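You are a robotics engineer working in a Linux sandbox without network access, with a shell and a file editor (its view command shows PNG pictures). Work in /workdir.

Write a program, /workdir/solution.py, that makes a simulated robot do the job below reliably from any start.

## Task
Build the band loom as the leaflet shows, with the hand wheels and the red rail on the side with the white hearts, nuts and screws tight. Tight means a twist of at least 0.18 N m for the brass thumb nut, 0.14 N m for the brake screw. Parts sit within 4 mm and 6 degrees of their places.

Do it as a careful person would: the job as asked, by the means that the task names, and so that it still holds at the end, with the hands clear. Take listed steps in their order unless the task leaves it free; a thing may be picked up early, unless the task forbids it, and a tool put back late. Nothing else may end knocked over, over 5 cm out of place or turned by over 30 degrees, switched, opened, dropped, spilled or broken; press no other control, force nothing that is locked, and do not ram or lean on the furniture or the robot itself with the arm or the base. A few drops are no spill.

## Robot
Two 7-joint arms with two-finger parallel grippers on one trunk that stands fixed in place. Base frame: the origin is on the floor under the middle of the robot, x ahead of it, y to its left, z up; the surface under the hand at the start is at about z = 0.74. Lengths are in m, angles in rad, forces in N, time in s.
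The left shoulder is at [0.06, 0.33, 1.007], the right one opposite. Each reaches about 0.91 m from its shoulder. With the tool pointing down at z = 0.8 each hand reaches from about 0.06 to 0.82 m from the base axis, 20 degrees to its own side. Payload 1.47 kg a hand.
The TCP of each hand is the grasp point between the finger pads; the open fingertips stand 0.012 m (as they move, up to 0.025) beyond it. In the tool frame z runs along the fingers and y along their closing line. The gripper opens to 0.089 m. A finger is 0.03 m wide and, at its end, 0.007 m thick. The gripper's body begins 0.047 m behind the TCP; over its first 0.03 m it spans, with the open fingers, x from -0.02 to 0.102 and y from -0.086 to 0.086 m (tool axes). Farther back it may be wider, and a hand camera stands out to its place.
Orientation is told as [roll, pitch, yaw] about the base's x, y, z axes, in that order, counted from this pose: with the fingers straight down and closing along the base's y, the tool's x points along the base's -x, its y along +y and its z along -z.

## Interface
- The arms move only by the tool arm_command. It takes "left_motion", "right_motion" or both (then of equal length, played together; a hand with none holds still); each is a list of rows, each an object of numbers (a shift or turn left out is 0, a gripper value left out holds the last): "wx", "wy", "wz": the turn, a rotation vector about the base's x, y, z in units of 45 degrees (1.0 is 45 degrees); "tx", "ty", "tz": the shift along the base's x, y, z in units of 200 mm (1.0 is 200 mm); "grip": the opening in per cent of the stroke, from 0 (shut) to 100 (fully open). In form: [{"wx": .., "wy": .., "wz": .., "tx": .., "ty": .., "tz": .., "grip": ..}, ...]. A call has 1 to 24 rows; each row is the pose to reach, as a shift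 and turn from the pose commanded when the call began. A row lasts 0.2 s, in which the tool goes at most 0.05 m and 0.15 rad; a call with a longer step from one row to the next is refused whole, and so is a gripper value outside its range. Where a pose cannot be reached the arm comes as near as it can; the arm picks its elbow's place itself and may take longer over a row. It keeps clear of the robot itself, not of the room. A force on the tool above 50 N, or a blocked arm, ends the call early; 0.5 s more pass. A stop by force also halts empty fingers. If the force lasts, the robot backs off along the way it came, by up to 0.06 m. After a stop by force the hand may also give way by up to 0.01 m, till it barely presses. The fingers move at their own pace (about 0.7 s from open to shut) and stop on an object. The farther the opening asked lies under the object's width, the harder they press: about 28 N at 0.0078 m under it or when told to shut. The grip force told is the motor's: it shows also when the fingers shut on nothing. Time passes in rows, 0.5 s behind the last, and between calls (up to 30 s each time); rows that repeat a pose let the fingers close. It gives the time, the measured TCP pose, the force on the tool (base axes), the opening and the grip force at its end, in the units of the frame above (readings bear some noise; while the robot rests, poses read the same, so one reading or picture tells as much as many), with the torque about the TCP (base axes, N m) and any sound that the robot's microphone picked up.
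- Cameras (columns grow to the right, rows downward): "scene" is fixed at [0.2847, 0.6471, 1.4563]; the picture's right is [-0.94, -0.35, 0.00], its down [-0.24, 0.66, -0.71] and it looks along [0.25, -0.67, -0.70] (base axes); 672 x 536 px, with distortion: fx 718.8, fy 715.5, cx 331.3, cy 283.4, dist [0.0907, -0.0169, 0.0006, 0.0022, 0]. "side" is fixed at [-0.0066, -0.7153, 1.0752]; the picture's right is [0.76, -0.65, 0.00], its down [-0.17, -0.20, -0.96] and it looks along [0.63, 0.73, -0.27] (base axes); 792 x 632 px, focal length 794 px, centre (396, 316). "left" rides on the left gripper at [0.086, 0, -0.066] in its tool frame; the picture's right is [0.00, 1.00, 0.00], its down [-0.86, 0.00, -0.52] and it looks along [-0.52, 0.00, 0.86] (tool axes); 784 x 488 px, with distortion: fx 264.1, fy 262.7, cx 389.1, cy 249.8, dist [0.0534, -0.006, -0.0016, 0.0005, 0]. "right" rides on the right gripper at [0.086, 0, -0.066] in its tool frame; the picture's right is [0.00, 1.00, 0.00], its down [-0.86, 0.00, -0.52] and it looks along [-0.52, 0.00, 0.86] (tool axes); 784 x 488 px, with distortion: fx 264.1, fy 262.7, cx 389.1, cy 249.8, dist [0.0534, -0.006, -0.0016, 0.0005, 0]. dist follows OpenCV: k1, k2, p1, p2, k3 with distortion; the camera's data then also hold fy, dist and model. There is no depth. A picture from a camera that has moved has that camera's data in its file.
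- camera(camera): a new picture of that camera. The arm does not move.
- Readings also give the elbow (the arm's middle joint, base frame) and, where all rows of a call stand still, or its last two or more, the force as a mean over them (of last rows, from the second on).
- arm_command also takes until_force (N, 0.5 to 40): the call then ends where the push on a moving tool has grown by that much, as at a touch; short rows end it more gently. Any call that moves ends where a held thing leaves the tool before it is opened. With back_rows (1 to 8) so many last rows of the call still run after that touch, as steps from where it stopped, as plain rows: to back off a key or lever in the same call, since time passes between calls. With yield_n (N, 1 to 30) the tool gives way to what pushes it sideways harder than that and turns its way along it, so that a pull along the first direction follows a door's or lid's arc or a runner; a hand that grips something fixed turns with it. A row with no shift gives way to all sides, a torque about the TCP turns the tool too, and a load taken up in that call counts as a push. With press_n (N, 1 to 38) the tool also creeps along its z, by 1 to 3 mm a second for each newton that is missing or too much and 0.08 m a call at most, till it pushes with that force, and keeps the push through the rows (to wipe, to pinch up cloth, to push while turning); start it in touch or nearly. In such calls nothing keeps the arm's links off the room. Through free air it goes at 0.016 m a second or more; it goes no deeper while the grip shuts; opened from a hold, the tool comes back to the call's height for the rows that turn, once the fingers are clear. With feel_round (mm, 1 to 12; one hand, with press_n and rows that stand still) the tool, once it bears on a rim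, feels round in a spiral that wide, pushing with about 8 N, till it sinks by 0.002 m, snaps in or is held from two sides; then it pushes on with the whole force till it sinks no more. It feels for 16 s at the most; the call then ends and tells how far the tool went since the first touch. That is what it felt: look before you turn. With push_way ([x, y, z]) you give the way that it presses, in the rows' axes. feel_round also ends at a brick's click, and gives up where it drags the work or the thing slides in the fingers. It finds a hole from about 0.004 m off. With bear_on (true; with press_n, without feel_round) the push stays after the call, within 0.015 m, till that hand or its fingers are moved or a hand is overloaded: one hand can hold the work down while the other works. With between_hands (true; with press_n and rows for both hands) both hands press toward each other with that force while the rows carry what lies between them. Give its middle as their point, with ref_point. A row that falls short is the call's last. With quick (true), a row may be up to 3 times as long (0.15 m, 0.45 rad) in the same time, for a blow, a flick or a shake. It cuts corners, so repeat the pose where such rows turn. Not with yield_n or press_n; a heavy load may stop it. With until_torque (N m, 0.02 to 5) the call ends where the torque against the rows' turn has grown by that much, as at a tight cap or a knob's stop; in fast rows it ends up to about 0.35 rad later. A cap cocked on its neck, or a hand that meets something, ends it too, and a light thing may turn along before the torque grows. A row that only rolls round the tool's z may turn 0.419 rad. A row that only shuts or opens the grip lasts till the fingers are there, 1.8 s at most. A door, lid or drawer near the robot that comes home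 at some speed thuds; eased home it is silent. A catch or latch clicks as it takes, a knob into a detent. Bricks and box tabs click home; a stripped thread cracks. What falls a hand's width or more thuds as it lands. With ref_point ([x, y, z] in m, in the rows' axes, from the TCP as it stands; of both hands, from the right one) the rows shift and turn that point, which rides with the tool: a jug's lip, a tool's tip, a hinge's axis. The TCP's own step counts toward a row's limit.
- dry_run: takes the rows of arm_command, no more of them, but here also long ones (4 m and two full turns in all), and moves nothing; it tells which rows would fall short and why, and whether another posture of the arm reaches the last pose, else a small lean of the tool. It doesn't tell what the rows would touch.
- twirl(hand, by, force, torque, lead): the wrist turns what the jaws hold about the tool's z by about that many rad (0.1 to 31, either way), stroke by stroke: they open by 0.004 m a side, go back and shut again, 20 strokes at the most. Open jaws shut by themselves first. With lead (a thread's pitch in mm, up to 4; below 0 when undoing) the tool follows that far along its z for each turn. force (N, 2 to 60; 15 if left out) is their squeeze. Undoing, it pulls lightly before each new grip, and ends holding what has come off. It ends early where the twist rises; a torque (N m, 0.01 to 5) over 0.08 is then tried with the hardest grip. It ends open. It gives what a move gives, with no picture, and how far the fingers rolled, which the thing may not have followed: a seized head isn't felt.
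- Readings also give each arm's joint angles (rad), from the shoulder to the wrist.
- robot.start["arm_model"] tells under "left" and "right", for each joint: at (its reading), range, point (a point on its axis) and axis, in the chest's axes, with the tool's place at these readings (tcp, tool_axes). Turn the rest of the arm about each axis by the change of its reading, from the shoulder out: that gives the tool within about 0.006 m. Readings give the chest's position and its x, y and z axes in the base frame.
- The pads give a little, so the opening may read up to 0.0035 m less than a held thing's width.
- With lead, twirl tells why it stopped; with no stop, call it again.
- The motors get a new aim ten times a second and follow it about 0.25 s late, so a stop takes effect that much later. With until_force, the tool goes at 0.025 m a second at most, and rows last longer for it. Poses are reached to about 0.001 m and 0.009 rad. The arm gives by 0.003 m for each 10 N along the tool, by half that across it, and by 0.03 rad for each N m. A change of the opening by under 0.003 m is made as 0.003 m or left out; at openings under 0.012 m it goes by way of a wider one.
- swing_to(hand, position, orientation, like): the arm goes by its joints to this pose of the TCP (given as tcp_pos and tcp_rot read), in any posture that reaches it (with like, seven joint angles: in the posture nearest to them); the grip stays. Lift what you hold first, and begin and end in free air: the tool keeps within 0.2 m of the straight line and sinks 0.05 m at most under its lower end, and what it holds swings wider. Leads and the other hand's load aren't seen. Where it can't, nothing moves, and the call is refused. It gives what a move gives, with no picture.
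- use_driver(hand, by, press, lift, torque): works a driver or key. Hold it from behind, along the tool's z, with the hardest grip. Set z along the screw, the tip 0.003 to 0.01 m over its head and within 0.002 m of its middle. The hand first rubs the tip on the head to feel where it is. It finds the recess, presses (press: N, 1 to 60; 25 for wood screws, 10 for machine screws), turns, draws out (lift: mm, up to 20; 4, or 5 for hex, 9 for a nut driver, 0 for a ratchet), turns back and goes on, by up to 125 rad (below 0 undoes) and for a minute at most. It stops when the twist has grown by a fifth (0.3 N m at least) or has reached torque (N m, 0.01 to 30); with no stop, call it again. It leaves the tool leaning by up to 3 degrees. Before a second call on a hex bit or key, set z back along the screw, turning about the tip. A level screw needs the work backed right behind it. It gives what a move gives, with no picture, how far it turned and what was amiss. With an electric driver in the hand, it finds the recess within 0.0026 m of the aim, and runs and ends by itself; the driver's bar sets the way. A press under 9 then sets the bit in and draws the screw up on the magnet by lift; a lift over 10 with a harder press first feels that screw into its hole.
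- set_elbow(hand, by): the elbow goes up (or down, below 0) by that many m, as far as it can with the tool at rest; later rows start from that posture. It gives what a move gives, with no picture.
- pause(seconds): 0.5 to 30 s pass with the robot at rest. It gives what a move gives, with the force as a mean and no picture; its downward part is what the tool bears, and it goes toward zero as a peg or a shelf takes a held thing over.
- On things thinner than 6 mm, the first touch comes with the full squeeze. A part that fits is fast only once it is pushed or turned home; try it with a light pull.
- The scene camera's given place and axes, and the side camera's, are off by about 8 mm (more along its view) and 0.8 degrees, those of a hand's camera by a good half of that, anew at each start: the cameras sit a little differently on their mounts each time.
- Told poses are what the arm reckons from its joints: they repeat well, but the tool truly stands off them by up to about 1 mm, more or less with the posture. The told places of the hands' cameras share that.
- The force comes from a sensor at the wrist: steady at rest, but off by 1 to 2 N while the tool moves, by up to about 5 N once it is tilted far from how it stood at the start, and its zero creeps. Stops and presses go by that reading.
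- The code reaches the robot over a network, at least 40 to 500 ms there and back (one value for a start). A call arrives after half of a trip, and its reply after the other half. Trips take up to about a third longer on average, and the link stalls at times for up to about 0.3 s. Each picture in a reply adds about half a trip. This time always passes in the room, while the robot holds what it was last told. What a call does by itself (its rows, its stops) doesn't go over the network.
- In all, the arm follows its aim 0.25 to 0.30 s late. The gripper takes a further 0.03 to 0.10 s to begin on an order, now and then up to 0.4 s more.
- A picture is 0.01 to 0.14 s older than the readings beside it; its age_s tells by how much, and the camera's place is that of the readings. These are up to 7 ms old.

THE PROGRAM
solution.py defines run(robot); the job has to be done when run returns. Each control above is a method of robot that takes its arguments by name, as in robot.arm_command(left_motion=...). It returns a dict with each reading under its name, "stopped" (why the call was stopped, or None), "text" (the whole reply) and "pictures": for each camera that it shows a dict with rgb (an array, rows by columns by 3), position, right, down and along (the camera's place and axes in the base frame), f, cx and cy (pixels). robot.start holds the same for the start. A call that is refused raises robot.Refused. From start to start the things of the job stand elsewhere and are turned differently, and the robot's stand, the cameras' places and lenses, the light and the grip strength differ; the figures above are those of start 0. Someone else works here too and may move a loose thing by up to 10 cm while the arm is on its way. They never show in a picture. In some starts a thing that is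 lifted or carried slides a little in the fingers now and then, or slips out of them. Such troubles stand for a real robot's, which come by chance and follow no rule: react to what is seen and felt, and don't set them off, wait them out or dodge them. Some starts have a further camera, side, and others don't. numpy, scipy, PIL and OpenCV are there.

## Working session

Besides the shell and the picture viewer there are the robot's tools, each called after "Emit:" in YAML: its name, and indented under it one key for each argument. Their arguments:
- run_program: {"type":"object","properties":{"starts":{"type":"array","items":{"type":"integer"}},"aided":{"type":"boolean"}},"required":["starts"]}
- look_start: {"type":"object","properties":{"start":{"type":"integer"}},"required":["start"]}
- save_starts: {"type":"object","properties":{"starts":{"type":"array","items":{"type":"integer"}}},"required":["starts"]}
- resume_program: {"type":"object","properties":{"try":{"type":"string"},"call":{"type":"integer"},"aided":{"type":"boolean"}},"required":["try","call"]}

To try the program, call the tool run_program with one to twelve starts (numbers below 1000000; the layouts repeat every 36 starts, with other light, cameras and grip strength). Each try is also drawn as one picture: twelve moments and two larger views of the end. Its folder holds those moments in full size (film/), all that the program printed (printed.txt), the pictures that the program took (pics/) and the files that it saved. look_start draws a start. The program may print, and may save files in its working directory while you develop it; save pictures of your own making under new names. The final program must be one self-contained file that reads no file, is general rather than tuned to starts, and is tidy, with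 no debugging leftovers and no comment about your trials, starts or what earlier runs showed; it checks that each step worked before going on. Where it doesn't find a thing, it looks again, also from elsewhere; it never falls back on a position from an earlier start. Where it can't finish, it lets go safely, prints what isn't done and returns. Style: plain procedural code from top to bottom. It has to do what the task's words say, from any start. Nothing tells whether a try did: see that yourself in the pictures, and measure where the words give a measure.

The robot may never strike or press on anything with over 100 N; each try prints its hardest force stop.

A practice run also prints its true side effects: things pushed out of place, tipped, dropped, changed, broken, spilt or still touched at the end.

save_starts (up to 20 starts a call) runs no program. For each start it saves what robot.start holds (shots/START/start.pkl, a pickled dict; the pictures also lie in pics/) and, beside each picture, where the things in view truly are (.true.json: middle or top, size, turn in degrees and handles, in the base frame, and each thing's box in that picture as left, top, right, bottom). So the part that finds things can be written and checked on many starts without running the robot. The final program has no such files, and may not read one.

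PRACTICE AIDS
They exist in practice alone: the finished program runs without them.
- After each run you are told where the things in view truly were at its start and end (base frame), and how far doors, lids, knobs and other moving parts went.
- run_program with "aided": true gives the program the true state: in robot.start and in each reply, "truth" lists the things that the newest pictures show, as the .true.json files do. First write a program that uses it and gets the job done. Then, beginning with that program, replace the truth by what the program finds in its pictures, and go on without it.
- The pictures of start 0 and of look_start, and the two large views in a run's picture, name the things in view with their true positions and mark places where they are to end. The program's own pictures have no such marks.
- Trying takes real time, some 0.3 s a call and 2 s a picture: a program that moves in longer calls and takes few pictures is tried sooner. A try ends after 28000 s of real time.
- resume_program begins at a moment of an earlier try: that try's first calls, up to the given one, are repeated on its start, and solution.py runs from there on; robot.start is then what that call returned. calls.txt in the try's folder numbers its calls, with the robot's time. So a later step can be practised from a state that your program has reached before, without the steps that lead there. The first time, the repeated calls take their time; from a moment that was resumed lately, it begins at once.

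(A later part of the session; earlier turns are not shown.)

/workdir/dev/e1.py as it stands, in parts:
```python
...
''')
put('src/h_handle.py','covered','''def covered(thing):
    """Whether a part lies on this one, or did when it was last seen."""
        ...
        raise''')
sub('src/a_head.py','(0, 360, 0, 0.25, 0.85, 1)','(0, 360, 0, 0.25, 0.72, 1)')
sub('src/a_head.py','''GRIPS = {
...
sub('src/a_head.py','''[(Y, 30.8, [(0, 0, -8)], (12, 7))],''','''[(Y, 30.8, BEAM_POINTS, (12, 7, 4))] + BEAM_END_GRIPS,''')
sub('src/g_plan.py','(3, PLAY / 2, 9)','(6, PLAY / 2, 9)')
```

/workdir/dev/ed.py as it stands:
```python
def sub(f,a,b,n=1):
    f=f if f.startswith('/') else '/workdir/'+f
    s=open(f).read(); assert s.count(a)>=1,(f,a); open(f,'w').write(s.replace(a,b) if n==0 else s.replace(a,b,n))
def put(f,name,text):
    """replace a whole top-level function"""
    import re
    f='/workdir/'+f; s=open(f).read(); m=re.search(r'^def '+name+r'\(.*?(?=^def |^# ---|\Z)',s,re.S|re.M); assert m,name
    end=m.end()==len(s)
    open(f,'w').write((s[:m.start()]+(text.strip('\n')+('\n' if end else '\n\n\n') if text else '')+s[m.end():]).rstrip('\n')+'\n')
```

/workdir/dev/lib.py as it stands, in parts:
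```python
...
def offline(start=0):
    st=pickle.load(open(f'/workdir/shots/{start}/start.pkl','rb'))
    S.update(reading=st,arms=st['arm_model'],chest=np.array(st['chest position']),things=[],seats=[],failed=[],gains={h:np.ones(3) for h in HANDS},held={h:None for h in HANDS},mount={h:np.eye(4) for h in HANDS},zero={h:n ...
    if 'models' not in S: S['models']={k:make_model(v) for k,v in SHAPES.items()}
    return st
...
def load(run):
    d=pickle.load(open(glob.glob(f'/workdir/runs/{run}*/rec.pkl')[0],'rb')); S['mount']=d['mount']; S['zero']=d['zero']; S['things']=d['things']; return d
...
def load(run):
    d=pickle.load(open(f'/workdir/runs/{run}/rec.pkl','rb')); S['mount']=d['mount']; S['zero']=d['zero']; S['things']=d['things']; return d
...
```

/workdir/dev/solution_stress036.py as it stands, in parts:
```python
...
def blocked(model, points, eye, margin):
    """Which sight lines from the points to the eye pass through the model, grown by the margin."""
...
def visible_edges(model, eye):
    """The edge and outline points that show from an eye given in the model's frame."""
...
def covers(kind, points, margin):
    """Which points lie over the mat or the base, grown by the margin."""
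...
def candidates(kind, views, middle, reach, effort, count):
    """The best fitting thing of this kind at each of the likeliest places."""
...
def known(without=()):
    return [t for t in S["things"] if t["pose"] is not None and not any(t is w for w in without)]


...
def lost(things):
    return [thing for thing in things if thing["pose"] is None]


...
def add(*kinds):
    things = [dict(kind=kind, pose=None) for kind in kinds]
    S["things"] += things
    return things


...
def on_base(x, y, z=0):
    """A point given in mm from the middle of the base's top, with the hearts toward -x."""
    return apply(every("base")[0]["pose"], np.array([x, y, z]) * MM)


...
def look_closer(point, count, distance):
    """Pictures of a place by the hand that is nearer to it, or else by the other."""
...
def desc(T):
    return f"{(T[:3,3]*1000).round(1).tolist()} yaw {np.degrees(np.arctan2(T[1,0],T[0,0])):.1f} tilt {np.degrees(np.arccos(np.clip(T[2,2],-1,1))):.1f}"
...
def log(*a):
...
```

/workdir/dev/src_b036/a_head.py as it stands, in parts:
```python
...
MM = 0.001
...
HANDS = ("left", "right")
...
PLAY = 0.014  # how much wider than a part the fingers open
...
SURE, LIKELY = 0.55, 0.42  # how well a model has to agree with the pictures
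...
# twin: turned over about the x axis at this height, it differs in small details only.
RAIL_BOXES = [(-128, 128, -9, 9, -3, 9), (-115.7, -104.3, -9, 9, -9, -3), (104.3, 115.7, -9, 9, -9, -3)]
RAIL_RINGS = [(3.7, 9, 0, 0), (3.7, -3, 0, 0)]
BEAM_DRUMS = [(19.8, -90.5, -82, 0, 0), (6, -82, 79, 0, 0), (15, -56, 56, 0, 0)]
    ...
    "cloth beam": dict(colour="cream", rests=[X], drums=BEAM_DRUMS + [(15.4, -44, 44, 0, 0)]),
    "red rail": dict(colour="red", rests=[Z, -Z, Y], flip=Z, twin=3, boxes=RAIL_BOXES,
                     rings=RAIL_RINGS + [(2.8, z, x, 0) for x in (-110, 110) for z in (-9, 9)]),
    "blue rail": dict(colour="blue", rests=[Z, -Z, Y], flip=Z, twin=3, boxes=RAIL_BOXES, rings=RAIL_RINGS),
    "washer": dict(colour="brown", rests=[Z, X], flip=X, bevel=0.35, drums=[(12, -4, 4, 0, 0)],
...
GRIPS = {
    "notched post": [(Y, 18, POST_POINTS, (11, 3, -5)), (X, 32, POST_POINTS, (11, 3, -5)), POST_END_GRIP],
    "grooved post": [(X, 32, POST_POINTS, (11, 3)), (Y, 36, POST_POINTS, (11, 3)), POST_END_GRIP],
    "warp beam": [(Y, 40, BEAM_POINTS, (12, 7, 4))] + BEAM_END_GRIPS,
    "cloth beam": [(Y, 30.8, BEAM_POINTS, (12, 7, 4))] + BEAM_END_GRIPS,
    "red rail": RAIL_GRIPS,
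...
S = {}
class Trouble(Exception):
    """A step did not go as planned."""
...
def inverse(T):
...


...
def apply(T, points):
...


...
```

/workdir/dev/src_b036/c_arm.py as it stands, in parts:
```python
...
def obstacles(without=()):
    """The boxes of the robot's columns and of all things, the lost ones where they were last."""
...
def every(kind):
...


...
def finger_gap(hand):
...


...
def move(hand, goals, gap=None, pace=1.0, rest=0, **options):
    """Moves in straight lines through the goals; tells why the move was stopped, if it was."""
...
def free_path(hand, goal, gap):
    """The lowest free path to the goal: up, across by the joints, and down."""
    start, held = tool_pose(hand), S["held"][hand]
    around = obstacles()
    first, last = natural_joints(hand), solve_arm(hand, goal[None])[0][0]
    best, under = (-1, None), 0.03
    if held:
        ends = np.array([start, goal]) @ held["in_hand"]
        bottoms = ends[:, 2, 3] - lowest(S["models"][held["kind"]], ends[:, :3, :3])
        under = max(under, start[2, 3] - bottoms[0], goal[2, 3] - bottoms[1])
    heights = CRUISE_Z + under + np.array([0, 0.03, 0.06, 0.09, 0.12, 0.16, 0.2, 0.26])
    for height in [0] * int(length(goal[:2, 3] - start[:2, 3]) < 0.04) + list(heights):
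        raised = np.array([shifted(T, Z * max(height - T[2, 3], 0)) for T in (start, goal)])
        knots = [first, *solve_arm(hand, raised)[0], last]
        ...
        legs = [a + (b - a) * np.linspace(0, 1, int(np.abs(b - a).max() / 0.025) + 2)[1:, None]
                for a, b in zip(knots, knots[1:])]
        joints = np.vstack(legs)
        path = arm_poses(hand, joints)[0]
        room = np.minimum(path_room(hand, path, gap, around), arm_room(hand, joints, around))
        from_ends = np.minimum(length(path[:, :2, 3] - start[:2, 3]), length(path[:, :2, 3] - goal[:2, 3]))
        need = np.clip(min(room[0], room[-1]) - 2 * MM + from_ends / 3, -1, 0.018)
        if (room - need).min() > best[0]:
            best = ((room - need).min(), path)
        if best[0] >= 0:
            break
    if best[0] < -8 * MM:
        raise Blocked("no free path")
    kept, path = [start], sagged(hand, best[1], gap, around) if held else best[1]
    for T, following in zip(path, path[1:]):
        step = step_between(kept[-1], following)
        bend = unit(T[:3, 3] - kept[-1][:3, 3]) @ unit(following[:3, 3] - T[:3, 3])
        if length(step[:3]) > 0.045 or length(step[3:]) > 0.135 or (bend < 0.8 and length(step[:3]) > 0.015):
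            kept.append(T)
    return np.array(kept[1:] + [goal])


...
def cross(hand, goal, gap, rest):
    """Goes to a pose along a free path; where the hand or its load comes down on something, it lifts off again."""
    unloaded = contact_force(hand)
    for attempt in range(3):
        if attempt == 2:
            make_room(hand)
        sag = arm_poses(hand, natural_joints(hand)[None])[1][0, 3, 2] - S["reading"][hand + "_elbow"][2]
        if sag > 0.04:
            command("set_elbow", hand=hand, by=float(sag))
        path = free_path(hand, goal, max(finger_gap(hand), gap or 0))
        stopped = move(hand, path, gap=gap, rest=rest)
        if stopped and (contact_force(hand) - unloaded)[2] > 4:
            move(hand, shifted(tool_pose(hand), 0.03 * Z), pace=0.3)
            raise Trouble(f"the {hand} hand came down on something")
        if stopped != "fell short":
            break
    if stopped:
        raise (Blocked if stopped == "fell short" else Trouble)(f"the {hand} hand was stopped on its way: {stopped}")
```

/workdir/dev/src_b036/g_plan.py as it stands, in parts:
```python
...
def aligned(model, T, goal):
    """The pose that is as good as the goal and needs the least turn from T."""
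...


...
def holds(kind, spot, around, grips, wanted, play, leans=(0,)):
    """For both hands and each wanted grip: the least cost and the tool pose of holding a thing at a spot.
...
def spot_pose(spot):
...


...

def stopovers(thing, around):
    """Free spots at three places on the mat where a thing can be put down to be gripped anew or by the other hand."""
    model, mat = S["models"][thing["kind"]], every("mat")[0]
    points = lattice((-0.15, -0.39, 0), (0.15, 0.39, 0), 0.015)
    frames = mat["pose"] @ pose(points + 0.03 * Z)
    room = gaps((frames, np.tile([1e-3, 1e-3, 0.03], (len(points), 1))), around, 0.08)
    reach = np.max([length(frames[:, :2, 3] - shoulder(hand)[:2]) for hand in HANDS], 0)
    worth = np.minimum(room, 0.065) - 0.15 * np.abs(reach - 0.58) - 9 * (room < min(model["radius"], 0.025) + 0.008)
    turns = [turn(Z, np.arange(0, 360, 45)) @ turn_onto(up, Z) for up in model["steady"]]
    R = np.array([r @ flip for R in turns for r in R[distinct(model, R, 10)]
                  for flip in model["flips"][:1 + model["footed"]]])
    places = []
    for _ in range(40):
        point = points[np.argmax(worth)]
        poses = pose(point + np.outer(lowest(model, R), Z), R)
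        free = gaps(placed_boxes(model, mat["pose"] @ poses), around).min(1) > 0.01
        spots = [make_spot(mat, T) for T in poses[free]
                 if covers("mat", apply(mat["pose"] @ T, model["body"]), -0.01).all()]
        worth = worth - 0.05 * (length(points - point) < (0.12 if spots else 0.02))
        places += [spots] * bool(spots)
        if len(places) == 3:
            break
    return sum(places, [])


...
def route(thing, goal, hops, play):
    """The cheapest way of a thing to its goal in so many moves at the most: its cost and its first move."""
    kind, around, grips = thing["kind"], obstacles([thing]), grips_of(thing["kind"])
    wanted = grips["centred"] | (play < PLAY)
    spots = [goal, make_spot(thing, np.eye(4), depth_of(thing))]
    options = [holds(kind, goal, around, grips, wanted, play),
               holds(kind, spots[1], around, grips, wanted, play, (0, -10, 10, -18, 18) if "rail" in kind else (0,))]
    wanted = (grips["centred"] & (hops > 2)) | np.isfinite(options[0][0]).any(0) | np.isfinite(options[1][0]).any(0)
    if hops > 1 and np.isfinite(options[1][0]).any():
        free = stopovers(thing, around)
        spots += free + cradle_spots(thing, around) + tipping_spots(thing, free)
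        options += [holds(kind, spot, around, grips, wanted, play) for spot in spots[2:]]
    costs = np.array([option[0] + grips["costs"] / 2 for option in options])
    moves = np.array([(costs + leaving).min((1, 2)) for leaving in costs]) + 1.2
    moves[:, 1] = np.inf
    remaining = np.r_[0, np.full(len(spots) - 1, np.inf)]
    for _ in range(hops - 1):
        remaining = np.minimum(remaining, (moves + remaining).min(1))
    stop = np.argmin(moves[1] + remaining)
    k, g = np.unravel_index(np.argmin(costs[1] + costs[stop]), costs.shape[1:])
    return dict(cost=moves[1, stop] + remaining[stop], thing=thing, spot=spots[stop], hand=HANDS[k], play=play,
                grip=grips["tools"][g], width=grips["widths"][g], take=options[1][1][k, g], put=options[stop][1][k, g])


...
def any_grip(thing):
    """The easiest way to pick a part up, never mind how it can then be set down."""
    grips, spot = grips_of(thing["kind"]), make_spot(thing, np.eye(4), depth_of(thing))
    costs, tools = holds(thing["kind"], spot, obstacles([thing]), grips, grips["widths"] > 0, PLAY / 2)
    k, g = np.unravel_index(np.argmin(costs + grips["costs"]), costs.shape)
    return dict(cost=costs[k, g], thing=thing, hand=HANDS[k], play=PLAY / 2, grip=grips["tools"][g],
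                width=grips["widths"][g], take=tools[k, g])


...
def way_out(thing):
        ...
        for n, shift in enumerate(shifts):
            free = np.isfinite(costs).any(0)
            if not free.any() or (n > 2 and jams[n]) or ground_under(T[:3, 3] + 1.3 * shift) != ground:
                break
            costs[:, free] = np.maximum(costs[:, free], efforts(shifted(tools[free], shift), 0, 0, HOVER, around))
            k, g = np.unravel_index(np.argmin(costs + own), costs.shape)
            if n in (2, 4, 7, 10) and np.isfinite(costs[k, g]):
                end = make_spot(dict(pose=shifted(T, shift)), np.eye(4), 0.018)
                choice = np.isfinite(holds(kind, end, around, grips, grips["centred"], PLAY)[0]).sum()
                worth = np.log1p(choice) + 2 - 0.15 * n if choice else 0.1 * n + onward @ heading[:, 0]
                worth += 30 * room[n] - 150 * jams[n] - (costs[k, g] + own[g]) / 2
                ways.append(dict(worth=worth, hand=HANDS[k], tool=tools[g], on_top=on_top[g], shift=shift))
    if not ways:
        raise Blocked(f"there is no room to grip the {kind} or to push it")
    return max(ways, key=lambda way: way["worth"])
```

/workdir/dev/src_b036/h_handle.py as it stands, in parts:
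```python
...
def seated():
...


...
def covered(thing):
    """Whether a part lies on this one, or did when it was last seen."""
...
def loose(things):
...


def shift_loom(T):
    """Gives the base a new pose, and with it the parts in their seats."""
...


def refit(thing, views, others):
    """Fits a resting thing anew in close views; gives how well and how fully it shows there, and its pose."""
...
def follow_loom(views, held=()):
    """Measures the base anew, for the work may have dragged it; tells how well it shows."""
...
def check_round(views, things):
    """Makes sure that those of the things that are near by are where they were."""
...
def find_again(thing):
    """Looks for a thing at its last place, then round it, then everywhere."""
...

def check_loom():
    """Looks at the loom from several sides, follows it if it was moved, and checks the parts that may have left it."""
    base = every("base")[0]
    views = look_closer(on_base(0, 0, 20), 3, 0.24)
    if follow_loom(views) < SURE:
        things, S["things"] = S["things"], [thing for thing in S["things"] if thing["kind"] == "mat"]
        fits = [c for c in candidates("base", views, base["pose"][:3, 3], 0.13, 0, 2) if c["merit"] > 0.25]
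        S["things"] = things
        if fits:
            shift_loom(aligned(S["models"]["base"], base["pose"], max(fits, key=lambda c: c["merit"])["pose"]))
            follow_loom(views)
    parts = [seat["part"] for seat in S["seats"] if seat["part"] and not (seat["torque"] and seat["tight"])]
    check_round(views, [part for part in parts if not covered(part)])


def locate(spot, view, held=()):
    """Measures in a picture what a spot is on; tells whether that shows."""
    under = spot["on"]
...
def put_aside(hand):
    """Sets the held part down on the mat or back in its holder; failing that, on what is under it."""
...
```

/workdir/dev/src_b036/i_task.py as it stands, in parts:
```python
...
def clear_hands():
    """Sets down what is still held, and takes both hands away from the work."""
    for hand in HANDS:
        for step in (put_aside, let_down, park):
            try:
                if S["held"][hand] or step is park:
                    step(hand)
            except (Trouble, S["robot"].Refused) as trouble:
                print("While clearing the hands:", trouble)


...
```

View /workdir/pics/a.png

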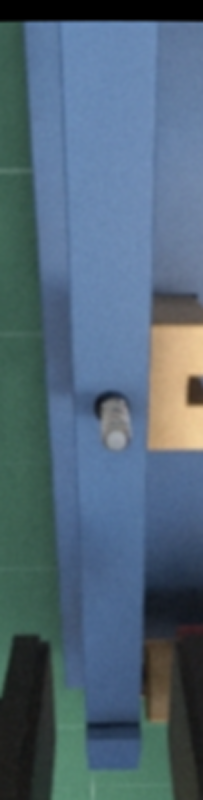

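```bash
cd /workdir/dev; cat ed.py; sed -n 110,180p ../src/b_model.py; cat ../src/f_survey.py; grep -n "free_path" *.py | grep -v "^final\|^solution" | head
```

```text
def sub(f,a,b,n=1):
    f=f if f.startswith('/') else '/workdir/'+f
    s=open(f).read(); assert s.count(a)>=1,(f,a); open(f,'w').write(s.replace(a,b) if n==0 else s.replace(a,b,n))
def put(f,name,text):
    """replace a whole top-level function"""
    import re
    f='/workdir/'+f; s=open(f).read(); m=re.search(r'^def '+name+r'\(.*?(?=^def |^# ---|\Z)',s,re.S|re.M); assert m,name
    end=m.end()==len(s)
    open(f,'w').write((s[:m.start()]+(text.strip('\n')+('\n' if end else '\n\n\n') if text else '')+s[m.end():]).rstrip('\n')+'\n')
    return np.c_[edges[:, :3] + edges[:, 6:], edges[:, 3:6]]


def outline_table(model):
    """For 12 x 24 viewing directions, 36 of the edge points that show."""
    if "table" not in model:
        ways = [turn(Z, 15 * j - 172.5) @ turn(Y, 15 * i + 7.5) @ Z for i in range(12) for j in range(24)]
        rows = [visible_edges(model, (0.3 + model["size"]) * way) for way in ways]
        model["table"] = np.array([e[np.linspace(0, len(e) - 1, 36).astype(int)] for e in rows], np.float32)
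    return model["table"]


def lowest(model, R):
    """How far the model reaches below its origin, for one orientation or many."""
    up = R[..., 2, :][..., None, :]
    middle, half = model["boxes"].mean(1), np.diff(model["boxes"], axis=1)[:, 0] / 2
    r, z0, z1, x, y = model["drums"].T
    boxes = (np.abs(up) * half - up * middle).sum(-1)
    drums = (r * np.hypot(up[..., 0], up[..., 1]) - np.minimum(up[..., 2] * z0, up[..., 2] * z1)
             - up[..., 0] * x - up[..., 1] * y)
    return np.concatenate([boxes, drums], -1).max(-1)


def tip_reach(gap):
    """How far the fingertips stand beyond the TCP at an opening."""
    return np.sqrt(0.055 ** 2 - (0.0355 - (FULL_GAP - gap) / 2) ** 2) - 0.030


def finger_boxes(gap):
    """The fingers (four boxes) and their links in the tool frame, in mm."""
    g, e = gap / 2 / MM, tip_reach(gap) / MM
    side = [(15, g, g + 7, e - 12, e), (16, g, g + 16, e - 42, e - 9), (15, g, g + 28, e - 60, e - 40),
            (13, 20, g + 52, -90, e - 56)]
    return [(-x, x, *sorted((s * y0, s * y1)), z0, z1) for x, y0, y1, z0, z1 in side for s in (-1, 1)]


def finger_model(gap):
    return solid(finger_boxes(gap))


def hand_model(gap):
    """Fingers, body, camera and wrist in the tool frame."""
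    return solid(finger_boxes(gap) + [(-31, 31, -55, 55, -160, -47), (68, 112, -16, 16, -100, -52),
                                      (30, 80, -8, 8, -130, -80), (-58, -30, -17, 17, -123, -77),
                                      (-45, 45, -50, 50, -300, -150)])


def placed_boxes(model, T):
    """Frames and half sizes of a model's boxes at one pose or many."""
    frames = T[..., None, :, :] @ pose(model["hulls"].mean(1))
    return frames, np.broadcast_to(np.diff(model["hulls"], axis=1)[:, 0] / 2, frames.shape[:-2] + (3,))


def gaps(boxes, others, far=0.03):
    """The free distance from each of the boxes to the nearest of the others, up to far."""
    frames, halves = boxes[0].reshape(-1, 4, 4), boxes[1].reshape(-1, 3)
    result, middles, radii = np.full(len(frames), far), frames[:, :3, 3].copy(), length(halves)
    for frame, half in zip(*others):
        t = (middles - frame[:3, 3]) @ frame[:3, :3]
        near = np.flatnonzero(length(np.maximum(np.abs(t) - half, 0)) - radii < result)
        if not len(near):
            continue
        axes = np.swapaxes(frames[near, :3, :3], 1, 2) @ frame[:3, :3]
        crossed = np.cross(axes[:, :, None], np.eye(3)).reshape(-1, 9, 3)
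        ways = np.concatenate([axes, np.broadcast_to(np.eye(3), axes.shape), crossed], 1)
        apart = (np.abs(ways @ t[near, :, None]) - np.abs(ways @ np.swapaxes(axes, 1, 2)) @ halves[near, :, None]
                 )[..., 0] - np.abs(ways) @ half
        apart = np.where(length(ways) > 0.05, apart / np.maximum(length(ways), 0.05), -1)
        result[near] = np.minimum(result[near], apart.max(1))
    return result.reshape(boxes[0].shape[:-2])



# ---------------------------------------------------------------- the first look round

def set_up(robot):
    start = robot.start
    S.update(robot=robot, reading=start, arms=start["arm_model"], chest=np.array(start["chest position"]),
             things=[], seats=[], failed=[], held=dict.fromkeys(HANDS), gains=dict.fromkeys(HANDS, np.ones(3)),
             models={kind: make_model(shape) for kind, shape in SHAPES.items()})
    reset_calibration([])
    for hand in HANDS:
        move(hand, shifted(tool_pose(hand), Z * (1.1 - tool_pose(hand)[2, 3])), gap=FULL_GAP)
    for hand in HANDS:
        swing(hand, park_pose(hand))


def add(*kinds):
    things = [dict(kind=kind, pose=None) for kind in kinds]
    S["things"] += things
    return things


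def levelled(T, height):
    return pose([*T[:2, 3], height], turn(Z, np.degrees(np.arctan2(T[1, 0], T[0, 0]))))


def on_base(x, y, z=0):
    """A point given in mm from the middle of the base's top, with the hearts toward -x."""
    return apply(every("base")[0]["pose"], np.array([x, y, z]) * MM)


def calibrated(views):
    """Calibrates the cameras on the base; tells how well it then shows to the hand that sees it less well."""
    base = every("base")[0]
    base["pose"] = levelled(base["pose"], BASE_Z)
    for widest in (20, 28, 14):
        calibrate(views, np.geomspace(widest, 1.5, 40))
        worst = min(agreement("base", base["pose"], [view for view in views if view["hand"] == hand])[0]
                    for hand in {view["hand"] for view in views})
        if worst > 0.72:
            break
    return worst


def find_leaflet(leaflet, views):
    """Gives the leaflet its best pose and tells its merit; its printed frames mimic its edges, so slides are tried."""
    lose(leaflet)
    poses, fits = [c["pose"] for c in candidates("leaflet", views, (0.8, 0), 0.3, 0, 3)], [(0, None)]
    for _ in range(2):
        poses = [fit_pose("leaflet", T, views, known(), (8, 6, 4, 3)) for T in poses]
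        fits += [(merit("leaflet", T, views, known()), T) for T in poses]
        score, T = max(fits, key=lambda fit: fit[0])
        poses = shifted(T, np.outer(np.arange(-0.12, 0.13, 0.012), T[:3, 1])) if score else []
    leaflet["pose"] = T
    return score


def find_base():
    """Finds the base and the leaflet from high above."""
    base, leaflet = add("base", "leaflet")
    views = []
    for hand, y, least in (("left", 0.05, 0.5), ("left", 0.2, LIKELY), ("right", -0.15, 0.25)):
        views += look(hand, np.array([0.58, y, MAT_Z]), 3, 0.43)
        find([base], views[::-1], (0.55, 0), (0.35, 0.4), 0.15)
        if base["pose"] is None or calibrated(views) < SURE:
            base["pose"] = None
            reset_calibration(views)
        elif find_leaflet(leaflet, views) > least:
            return views
    raise Trouble("the base or the leaflet was not found")


def shown_colour(points, views):
    """The median colour in which the views show these points."""
    pixels = [(view, project(view, points)[0]) for view in views]
    return np.median(np.vstack([at_pixels(view["rgb"], uv)[at_pixels(view["free"], uv)] for view, uv in pixels]), 0)


def balance_colours(views):
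    """Finds each camera's colour cast by the blue of the base."""
    points = [on_base(x, y) for x in (-30, 0, 30) for y in range(-130, 131, 20)]
    for hand in {view["hand"] for view in views}:
        rgb = shown_colour(points, [view for view in views if view["hand"] == hand]) + 0.01
        S["gains"][hand] = np.clip(BASE_BLUE * rgb[1] / rgb, 0.85, 1.18)
    for view in views:
        balance_view(view)


def find_hearts(views):
    """Turns the base's frame so that the white hearts lie toward its -x."""
    base = every("base")[0]
    here, opposite = (shown_colour([on_base(x, -55), on_base(x, 55)], views).min() for x in (-69, 69))
    log("hearts", here, opposite)
    if opposite > here:
        base["pose"] = base["pose"] @ pose(R=turn(Z, 180))


def find_mat(views):
    """The mat is the green patch round the base."""
    x, y = np.meshgrid(np.arange(-500, 500, 4), np.arange(-700, 700, 4))
    points = apply(every("base")[0]["pose"], np.stack([x, y, np.full(x.shape, -24)], 2) * MM)
    votes = np.zeros(x.shape)
    for view in views:
        uv = project(view, points)[0]
        votes += at_pixels(view["free"], uv) * (has_colour(at_pixels(view["rgb"], uv), "green") - 0.4)
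    green = cv2.morphologyEx((votes > 0.5).astype(np.uint8), cv2.MORPH_OPEN, np.ones((3, 3)))
    patch = max(cv2.findContours(green, cv2.RETR_EXTERNAL, cv2.CHAIN_APPROX_NONE)[0], key=cv2.contourArea)
    corners = cv2.boxPoints(cv2.minAreaRect(points[patch[:, 0, 1], patch[:, 0, 0], :2].astype(np.float32)))
    short = min(corners[1] - corners[0], corners[2] - corners[1], key=length)
    guess = pose([*corners.mean(0), MAT_Z], turn(Z, np.degrees(np.arctan2(short[1], short[0]))))
    fitted = fit_pose("mat", guess, views, known(), (8, 6, 4, 3, 2), (0.02, 0.02, 1e-5, 1e-5, 1e-5, 0.1))
    add("mat")[0]["pose"] = fitted


def look_round():
    """Takes pictures of the whole work place with both hands, and calibrates their cameras on the base."""
    views = find_base()
    middle = on_base(0, 0)
    for hand, places in (("left", [(-0.12, 0.33), (0.1, 0.36), (0.2, 0.15)]), ("right", [(-0.1, -0.33), (0.1, -0.3)])):
        views += look(hand, middle, 4)
        for x, y in places:
            views += look(hand, middle + [x, y, 0], 2)
    if calibrated(views) < SURE:
        raise Trouble("the cameras could not be calibrated")
    balance_colours(views)
    find_leaflet(every("leaflet")[0], views)
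    find_hearts(views)
    return views


def look_closer(point, count, distance):
    """Pictures of a place by the hand that is nearer to it, or else by the other."""
    for hand in sorted(HANDS, key=lambda hand: (not S["held"][hand], length(shoulder(hand) - point))):
        views = look(hand, point, count, distance)
        if views:
            return views
    return []


def seek(things, views, middle, reach, least=LIKELY):
    """Finds things in the views, looking closer where a fit is doubtful; tells whether all are found."""
    for thorough in (False, True):
        doubtful = find(things, views, middle, reach, thorough=thorough)
        for c in doubtful[:len(lost(things)) + 2]:
            same = [thing for thing in lost(things) if thing["kind"] == c["kind"]]
            if same and not overlaps(c["kind"], c["pose"], known()):
                close = look_closer(c["pose"][:3, 3], 3, 0.15 + S["models"][c["kind"]]["size"] / 2)
                views += close
                find(lost(things), close + c["views"][:max(2 - len(close), 0)], c["pose"][:3, 3], 0.03, least, True)
        if not lost(things):
            return True
    return False


def seek_everywhere(things, views, first=0):
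    """Searches the whole work place, with more pictures from elsewhere for as long as something is missing."""
    rounds = [([], LIKELY), ([(x, y) for y in (380, 130, -130, -380) for x in (-140, 170)], LIKELY - 0.04),
              ([(x, y) for y in (-460, -230, 0, 230, 460) for x in (-180, 40, 260)], LIKELY - 0.09)]
    for places, least in rounds[first:]:
        views += [view for x, y in places for view in look_closer(on_base(x, y, -24), 1, 0.24)]
        if seek(things, views[-22:], on_base(60, 0), (0.33, 0.58) if places else (0.31, 0.47), least):
            return
    raise Trouble(f"the {lost(things)[0]['kind']} was not found")


def find_holder(thing):
    """A holder is under the thing that it holds."""
    kind = HOLDERS[thing["kind"]]
    along = thing["pose"][:3, 2 if S["models"][thing["kind"]]["round"] else 0]
    guess = pose(thing["pose"][:3, 3], turn(Z, np.degrees(np.arctan2(along[1], along[0]))))
    guess = levelled(guess, ground_under(guess[:3, 3]) - S["models"][kind]["low"][2])
    guess = fit_pose(kind, guess, thing["views"], known(), (3, 2), (0.001, 0.001, 1e-5, 1e-5, 1e-5, 0.01))
    add(kind)[0]["pose"] = guess


def find_parts(views):
    find_mat(views)
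    held = add(*HOLDERS)
    seek_everywhere(held, views)
    for thing in held:
        find_holder(thing)
    for kinds in (["screw block"], ["red rail", "blue rail"], ["notched post"] * 4 + ["grooved post"] * 2,
                  ["washer"] * 2, ["nut"] * 2, ["screw"] * 2):
        seek_everywhere(add(*kinds), views)
    for thing in S["things"]:
        thing.pop("views", None)
y1.py:19:                lib.sagged=f; t=time.time(); P=np.concatenate([[tool_pose(h)],free_path(h,goal,way['width'])]); dt=time.time()-t
```

```bash
cd /workdir/dev; cat > e37.py <<'E'
from ed import *
sub('src/a_head.py','''RAIL_BOXES = [(-128, 128, -9, 9, -3, 9), (-115.7, -104.3, -9, 9, -9, -3), (104.3, 115.7, -9, 9, -9, -3)]
''','''RAIL_BAR = [(-128, 128, -9, 9, -3, 9)]
WHOLE_LUGS = [(x - 5.7, x + 5.7, -9, 9, -9, -3) for x in (-110, 110)]
SPLIT_LUGS = [(x - 5.7, x + 5.7, *ys, -9, -3) for x in (-110, 110) for ys in ((-9, -3.7), (3.7, 9))]
''')
sub('src/a_head.py','''twin=3, boxes=RAIL_BOXES,
                     rings=RAIL_RINGS + [(2.8, z, x, 0) for x in (-110, 110) for z in (-9, 9)]),''','''twin=3, boxes=RAIL_BAR + SPLIT_LUGS,
                     rings=RAIL_RINGS + [(2.9, z, x, 0) for x in (-110, 110) for z in (-3, 9)]),''')
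sub('src/a_head.py','twin=3, boxes=RAIL_BOXES, rings=RAIL_RINGS)','twin=3, boxes=RAIL_BAR + WHOLE_LUGS, rings=RAIL_RINGS)')
sub('src/g_plan.py','''def stopovers(''','''def roofed(thing, T):
    """Whether something would hang over a thing at a pose, so that it couldn't be lifted straight up."""
    points = apply(T, visible_edges(S["models"][thing["kind"]], 9 * T[2, :3])[:, :3]) + 0.025 * Z
    return any(blocked(S["models"][other["kind"]], apply(inverse(other["pose"]), points), 9 * other["pose"][2, :3],
                       -2 * MM).any() for other in known([thing]))


def stopovers(''')
sub('src/g_plan.py','''    wanted = grips["centred"] | (play < PLAY)
''','''    wanted = (grips["centred"] | (play < PLAY)) & (not roofed(thing, thing["pose"]))
''')
sub('src/g_plan.py','''    costs, tools = holds(thing["kind"], spot, obstacles([thing]), grips, grips["widths"] > 0, PLAY / 2)
''','''    wanted = np.full(len(grips["widths"]), not roofed(thing, thing["pose"]))
    costs, tools = holds(thing["kind"], spot, obstacles([thing]), grips, wanted, PLAY / 2)
''')
sub('src/g_plan.py','''                choice = np.isfinite(holds(kind, end, around, grips, grips["centred"], PLAY)[0]).sum()
''','''                wanted = grips["centred"] & (not roofed(thing, spot_pose(end)))
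                choice = np.isfinite(holds(kind, end, around, grips, wanted, PLAY)[0]).sum()
''')
sub('src/c_arm.py','''    """The lowest free path to the goal: up, across by the joints, and down."""''','''    """The lowest free path to the goal: up, across by the joints, and down; and whether it may yet graze something."""''')
sub('src/c_arm.py','best, under = (-1, None), 0.03','best, under = (-1, None, None), 0.03')
sub('src/c_arm.py','best = ((room - need).min(), path)','best = ((room - need).min(), path, room.min() < min(room[0], room[-1], 0) - 2 * MM)')
sub('src/c_arm.py','return np.array(kept[1:] + [goal])','return np.array(kept[1:] + [goal]), best[2]')
sub('src/c_arm.py','''        path = free_path(hand, goal, max(finger_gap(hand), gap or 0))
        stopped = move(hand, path, gap=gap, rest=rest)
''','''        path, tight = free_path(hand, goal, max(finger_gap(hand), gap or 0))
        log("TIGHT") if tight else None
        stopped = move(hand, path, gap=gap, rest=rest, **({"until_force": 8} if tight else {}))
''')
put('src/h_handle.py','check_loom','''
def check_loom():
    """Looks at the loom from several sides, follows it if it was moved, and checks the parts that may have left it."""
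    base = every("base")[0]
    views = look_closer(on_base(0, 0, 20), 3, 0.24)
    if follow_loom(views) < SURE:
        views += look_closer(on_base(0, 0, 20), 2, 0.36)
        things, S["things"] = S["things"], [thing for thing in S["things"] if thing["kind"] == "mat"]
        fits = [c for c in candidates("base", views, base["pose"][:3, 3], 0.2, 0, 2) if c["merit"] > 0.25]
        S["things"] = things
        if fits:
            shift_loom(aligned(S["models"]["base"], base["pose"], max(fits, key=lambda c: c["merit"])["pose"]))
        if follow_loom(views) < 0.25:
            raise Trouble("the loom does not show where it was")
    parts = [seat["part"] for seat in S["seats"] if seat["part"] and not (seat["torque"] and seat["tight"])]
    check_round(views, [part for part in parts if not covered(part) or refit(part, views, known([part]))[0] < 0.1])
''')
put('src/i_task.py','recover','''
def empty_hand(hand):
    """Sets aside what a hand holds, after a look at the loom, which it may have pushed."""
    check_loom()
    put_aside(hand)


def recover():
    """Empties the hands and finds what is missing, after a look at the loom if that lay on it."""
    for hand in HANDS:
        if S["held"][hand]:
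            empty_hand(hand)
    missing = [thing["last"][:3, 3] for thing in lost(S["things"])]
    if missing and covers("base", np.array(missing), 0.02).any():
        check_loom()
    for thing in lost(S["things"]):
        find_again(thing)
''')
sub('src/i_task.py','for step in (put_aside, let_down, park):','for step in (empty_hand, let_down, park):')
E
python3 e37.py; cat build.py | head -40; cat > t4.py <<'E'
"""which loose things count as roofed, over saved states"""
from top import *
import os,re
offline(); M=S['models']
for run in sys.argv[1:]:
    seen=set(); n=0
    for p in sorted(glob.glob(f'/workdir/runs/{run}/state*.pkl'),key=lambda p:int(re.findall(r'state(\d+)',p)[0])):
        S.update(pickle.load(open(p,'rb'))); S['models']=M
        for t in loose(known()):
            if t['kind'] in GRIPS:
                key=(t['kind'],tuple((t['pose'][:3,3]*500).round()),len(seated()))
                if key in seen: continue
                seen.add(key); n+=1
                if roofed(t,t['pose']):
                    print(run,os.path.basename(p),t['kind'],desc(inverse(every('base')[0]['pose'])@t['pose']),flush=True)
    print(run,'checked',n)
E
cd /workdir; ls -d runs/*/ | wc -l; for d in runs/*/; do n=$(ls $d | grep -c '^state'); [ $n -gt 0 ] && echo -n "$(basename $d):$n "; done
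```

```text
"""build.py final|dev -> /workdir/solution.py"""
import sys,glob,re
src=''.join(open(f).read() for f in sorted(glob.glob('/workdir/src/*.py')))
if sys.argv[1]=='final':
    lines=[l for l in src.split('\n') if not re.match(r'\s*(log|checkpoint)\(',l)]
    src='\n'.join(lines).replace('say(','print(')
    src=re.sub(r'\n+(# -{20})',r'\n\n\n\1',src)
else:
    rec=open('/workdir/dev/rec.py').read().split('\n',1)[1]
    rec=rec.replace('import lib,','import ').replace('from lib import S,desc\n','')
    rec=re.sub(r'^lib\.(\w+)=\1\n','',rec,flags=re.M).replace('lib.','')
    desc=re.search(r'^def desc.*?\n.*?\n',open('/workdir/dev/lib.py').read(),re.M|re.S)[0]
    src+='\n\n'+desc+rec+'\n_run=run\ndef run(robot): guarded(_run,robot)\n'
open(sys.argv[2] if len(sys.argv)>2 else '/workdir/solution.py','w').write(src)
161
009_start0:13 012_start36:32 012_start37:19 012_start38:23 012_start39:27 012_start41:11 012_start45:26 012_start48:7 012_start52:11 012_start55:10 012_start57:9 012_start66:32 014_start72:8 014_start73:11 016_start72:24 016_start73:26 016_start75:35 016_start77:9 018_start113:13 018_start114:30 018_start117:28 018_start120:29 018_start124:26 018_start125:23 018_start126:21 018_start127:27 018_start129:24 018_start131:19 018_start138:17 019_start126:2 020_start146:26 020_start149:18 020_start152:24 020_start158:25 020_start159:19 020_start164:22 020_start167:29 020_start170:29 020_start173:26 020_start174:25 020_start177:43 021_start184:22 021_start185:30 021_start187:13 021_start190:24 021_start191:23 021_start193:32 021_start195:27 021_start198:31 021_start202:22 021_start203:30 021_start204:32 022_start187:4 025_start221:25 025_start223:26 025_start239:24 025_start241:26 025_start243:23 025_start244:27 025_start247:25 025_start248:28 025_start249:27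 025_start250:24 025_start251:23 029_start2042:5 029_start2045:3 033_start4000:42 033_start4003:13 033_start4009:29 033_start4012:52 033_start4015:13 033_start4018:51 033_start4021:34 033_start4024:43 033_start4027:9 033_start4031:25 034_start4024:15 035_start4024:8 036_start4037:52 036_start4040:33 036_start4043:54 036_start4046:33 036_start4049:26 036_start4052:35 036_start4055:25 036_start4058:59 036_start4061:51 036_start4064:51 036_start4067:28 drops:42 
```

```bash
cd /workdir/dev; L=$(cd ../runs; for d in 01[268]_* 02[015]_* 033_* 036_*; do ls $d | grep -q '^state' && echo $d; done); A=$(echo "$L" | awk 'NR%2'); B=$(echo "$L" | awk 'NR%2==0'); (OMP_NUM_THREADS=1 timeout 550 python3 t4.py $A > /tmp/a1.txt 2>&1 & OMP_NUM_THREADS=1 timeout 550 python3 t4.py $B > /tmp/a2.txt 2>&1; wait); cat /tmp/a1.txt /tmp/a2.txt | grep -v checked | cut -c1-140; cat /tmp/a1.txt /tmp/a2.txt | awk '/checked/{n++;s+=$3}END{print n,s}'
```

```text
Traceback (most recent call last):
  File "/workdir/dev/t4.py", line 9, in <module>
    for t in loose(known()):
             ~~~~~^^^^^^^^^
  File "/workdir/src/h_handle.py", line 32, in loose
    return [thing for thing in things if not any(thing is part for part in seated())]
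                                                                           ~~~~~~^^
  File "/workdir/src/h_handle.py", line 6, in seated
    return [seat["part"] for seat in S["seats"] if seat["part"]]
                                                   ~~~~^^^^^^^^
KeyError: 'part'
Traceback (most recent call last):
  File "/workdir/dev/t4.py", line 9, in <module>
    for t in loose(known()):
             ~~~~~^^^^^^^^^
  File "/workdir/src/h_handle.py", line 32, in loose
    return [thing for thing in things if not any(thing is part for part in seated())]
                                                                           ~~~~~~^^
  File "/workdir/src/h_handle.py", line 6, in seated
    return [seat["part"] for seat in S["seats"] if seat["part"]]
                                                   ~~~~^^^^^^^^
KeyError: 'part'
 
```

```bash
cd /workdir/dev; sed -i "s/S.update(pickle.load(open(p,'rb'))); S\['models'\]=M/S.update(pickle.load(open(p,'rb'))); S['models']=M; [q.setdefault('part',None) for q in S['seats']]/" t4.py; L=$(cd ../runs; for d in 01[268]_* 02[015]_* 033_* 036_*; do ls $d | grep -q '^state' && echo $d; done); A=$(echo "$L" | awk 'NR%2'); B=$(echo "$L" | awk 'NR%2==0'); (OMP_NUM_THREADS=1 timeout 550 python3 t4.py $A > /tmp/a1.txt 2>&1 & OMP_NUM_THREADS=1 timeout 550 python3 t4.py $B > /tmp/a2.txt 2>&1; wait); cat /tmp/a1.txt /tmp/a2.txt | grep -v checked | grep -v "^01[26]" | awk '{k=$1 $3 $4 substr($5,1,4) substr($6,1,3); if(!(k in s)) print; s[k]=1}' | cut -c1-140 | head -120; cat /tmp/a1.txt /tmp/a2.txt | awk '/checked/{n++;s+=$3}END{print n,s}'
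```

```text
018_start120 state62.pkl notched post [259.3, -22.8, -23.6] yaw 3.1 tilt 90.0
018_start120 state77.pkl notched post [259.1, -23.3, -23.6] yaw 3.1 tilt 90.0
020_start167 state459.pkl washer [283.9, -311.0, -20.1] yaw -94.0 tilt 68.8
020_start177 state714.pkl notched post [70.1, -88.5, 16.3] yaw 127.4 tilt 90.0
020_start177 state1490.pkl washer [-68.5, 21.9, 10.2] yaw 6.1 tilt 80.7
020_start177 state2453.pkl washer [-87.8, 14.1, 11.1] yaw 6.1 tilt 104.8
021_start185 state630.pkl heddle [209.5, -173.7, -28.8] yaw -137.0 tilt 90.0
021_start185 state940.pkl heddle [208.8, -174.4, -28.1] yaw 131.9 tilt 90.0
021_start185 state946.pkl heddle [209.9, -173.7, -29.7] yaw 31.7 tilt 90.0
033_start4012 state555.pkl screw [-53.5, -93.7, 12.9] yaw 84.7 tilt 90.0
033_start4012 state581.pkl screw [-54.3, -93.8, 13.0] yaw -98.9 tilt 90.0
033_start4012 state633.pkl screw [-54.7, -93.4, 13.0] yaw -95.7 tilt 90.0
033_start4012 state672.pkl screw [-54.5, -93.5, 15.7] yaw 175.6 tilt 90.0
036_start4040 state161.pkl blue rail [130.6, -0.5, -15.0] yaw 89.9 tilt 0.0
036_start4046 state389.pkl blue rail [-80.4, -2.7, 7.9] yaw -89.9 tilt 87.0
036_start4046 state401.pkl blue rail [-80.0, 1.9, 8.7] yaw -89.8 tilt 90.0
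036_start4046 state413.pkl blue rail [-80.7, -6.0, 8.0] yaw -89.8 tilt 86.9
036_start4046 state425.pkl blue rail [-80.6, 8.0, 8.4] yaw -89.9 tilt 87.0
036_start4046 state438.pkl blue rail [-80.2, 28.7, 8.7] yaw -89.7 tilt 90.0
036_start4046 state469.pkl blue rail [-80.6, 4.8, 8.5] yaw -89.8 tilt 90.0
036_start4046 state534.pkl blue rail [-80.6, 2.4, 10.2] yaw -89.6 tilt 90.0
036_start4046 state547.pkl blue rail [-80.1, 10.0, 8.8] yaw -89.8 tilt 90.0
036_start4046 state566.pkl blue rail [-80.7, -0.8, 9.2] yaw -89.7 tilt 90.0
036_start4046 state610.pkl blue rail [-80.5, 29.2, 10.6] yaw 90.3 tilt 90.0
036_start4052 state210.pkl grooved post [211.7, 169.8, -14.1] yaw 162.9 tilt 90.0
036_start4058 state541.pkl nut [-60.9, 53.1, 6.8] yaw 0.4 tilt 0.0
036_start4058 state554.pkl nut [-61.5, 53.6, 6.3] yaw -0.1 tilt 0.0
036_start4058 state765.pkl screw [-77.5, 64.3, -4.9] yaw -177.1 tilt 1.0
036_start4058 state883.pkl screw [-77.4, 64.7, -4.9] yaw -177.0 tilt 1.0
036_start4058 state895.pkl screw [-80.3, 60.6, -4.8] yaw -176.5 tilt 1.3
036_start4058 state907.pkl screw [-79.6, 59.4, -5.9] yaw -173.1 tilt 1.9
036_start4058 state931.pkl screw [-66.0, 56.0, 16.0] yaw -175.0 tilt 180.0
036_start4058 state1344.pkl heddle [-2.9, -66.8, 45.6] yaw 54.6 tilt 0.0
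036_start4064 state214.pkl blue rail [132.1, 1.6, -14.8] yaw 90.3 tilt 0.0
036_start4064 state525.pkl nut [69.2, 69.2, 11.5] yaw -128.3 tilt 46.2
036_start4064 state576.pkl nut [70.4, 68.3, 11.5] yaw -128.3 tilt 46.2
036_start4064 state591.pkl nut [71.9, 69.7, 7.6] yaw -89.8 tilt 17.4
036_start4064 state604.pkl nut [72.8, 70.8, 7.0] yaw 0.3 tilt 0.0
036_start4064 state1135.pkl heddle [11.3, 7.5, 33.5] yaw -179.0 tilt 102.7
033_start4000 state360.pkl nut [43.1, -104.1, 12.7] yaw -90.9 tilt 121.6
033_start4000 state389.pkl nut [-83.4, -0.7, 13.0] yaw 43.3 tilt 90.0
033_start4000 state583.pkl nut [309.1, -277.7, -18.0] yaw -112.5 tilt 111.3
033_start4009 state775.pkl washer [290.2, -212.4, -19.2] yaw -56.1 tilt 73.2
033_start4015 state585.pkl blue rail [29.6, -66.2, 9.6] yaw 172.1 tilt 0.0
033_start4021 state574.pkl washer [392.4, -286.6, -19.9] yaw 100.3 tilt 90.0
033_start4021 state803.pkl nut [-23.1, 85.9, 12.9] yaw 80.0 tilt 90.0
033_start4021 state821.pkl nut [-23.3, 85.8, 12.9] yaw 80.0 tilt 90.0
033_start4021 state839.pkl nut [-24.3, 85.9, 12.9] yaw 80.0 tilt 90.0
033_start4021 state888.pkl nut [-23.7, 85.9, 12.9] yaw 80.0 tilt 90.0
033_start4021 state1138.pkl heddle [204.1, -268.5, -26.7] yaw 52.0 tilt 90.0
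033_start4021 state1144.pkl heddle [205.4, -266.1, -17.6] yaw -113.1 tilt 90.0
033_start4027 state248.pkl grooved post [32.9, -385.6, 6.0] yaw -90.1 tilt 67.9
033_start4027 state327.pkl grooved post [29.5, -387.1, -1.4] yaw -90.0 tilt 89.6
036_start4037 state573.pkl screw [-39.6, 82.0, 13.0] yaw 24.8 tilt 90.0
036_start4037 state631.pkl screw [-40.3, 82.3, 13.0] yaw 24.8 tilt 90.0
036_start4037 state643.pkl screw [-39.4, 82.5, 12.9] yaw -65.7 tilt 90.0
036_start4037 state655.pkl screw [-39.9, 82.9, 12.2] yaw -67.9 tilt 90.0
036_start4037 state799.pkl screw [-39.9, 82.5, 13.4] yaw -66.9 tilt 90.0
036_start4043 state500.pkl nut [-59.0, 59.1, 7.0] yaw 7.3 tilt 0.0
036_start4049 state631.pkl screw [248.3, -12.7, -17.3] yaw -151.5 tilt 138.3
036_start4067 state329.pkl nut [-7.1, -103.9, 12.8] yaw 89.9 tilt 98.2
80 10974
```

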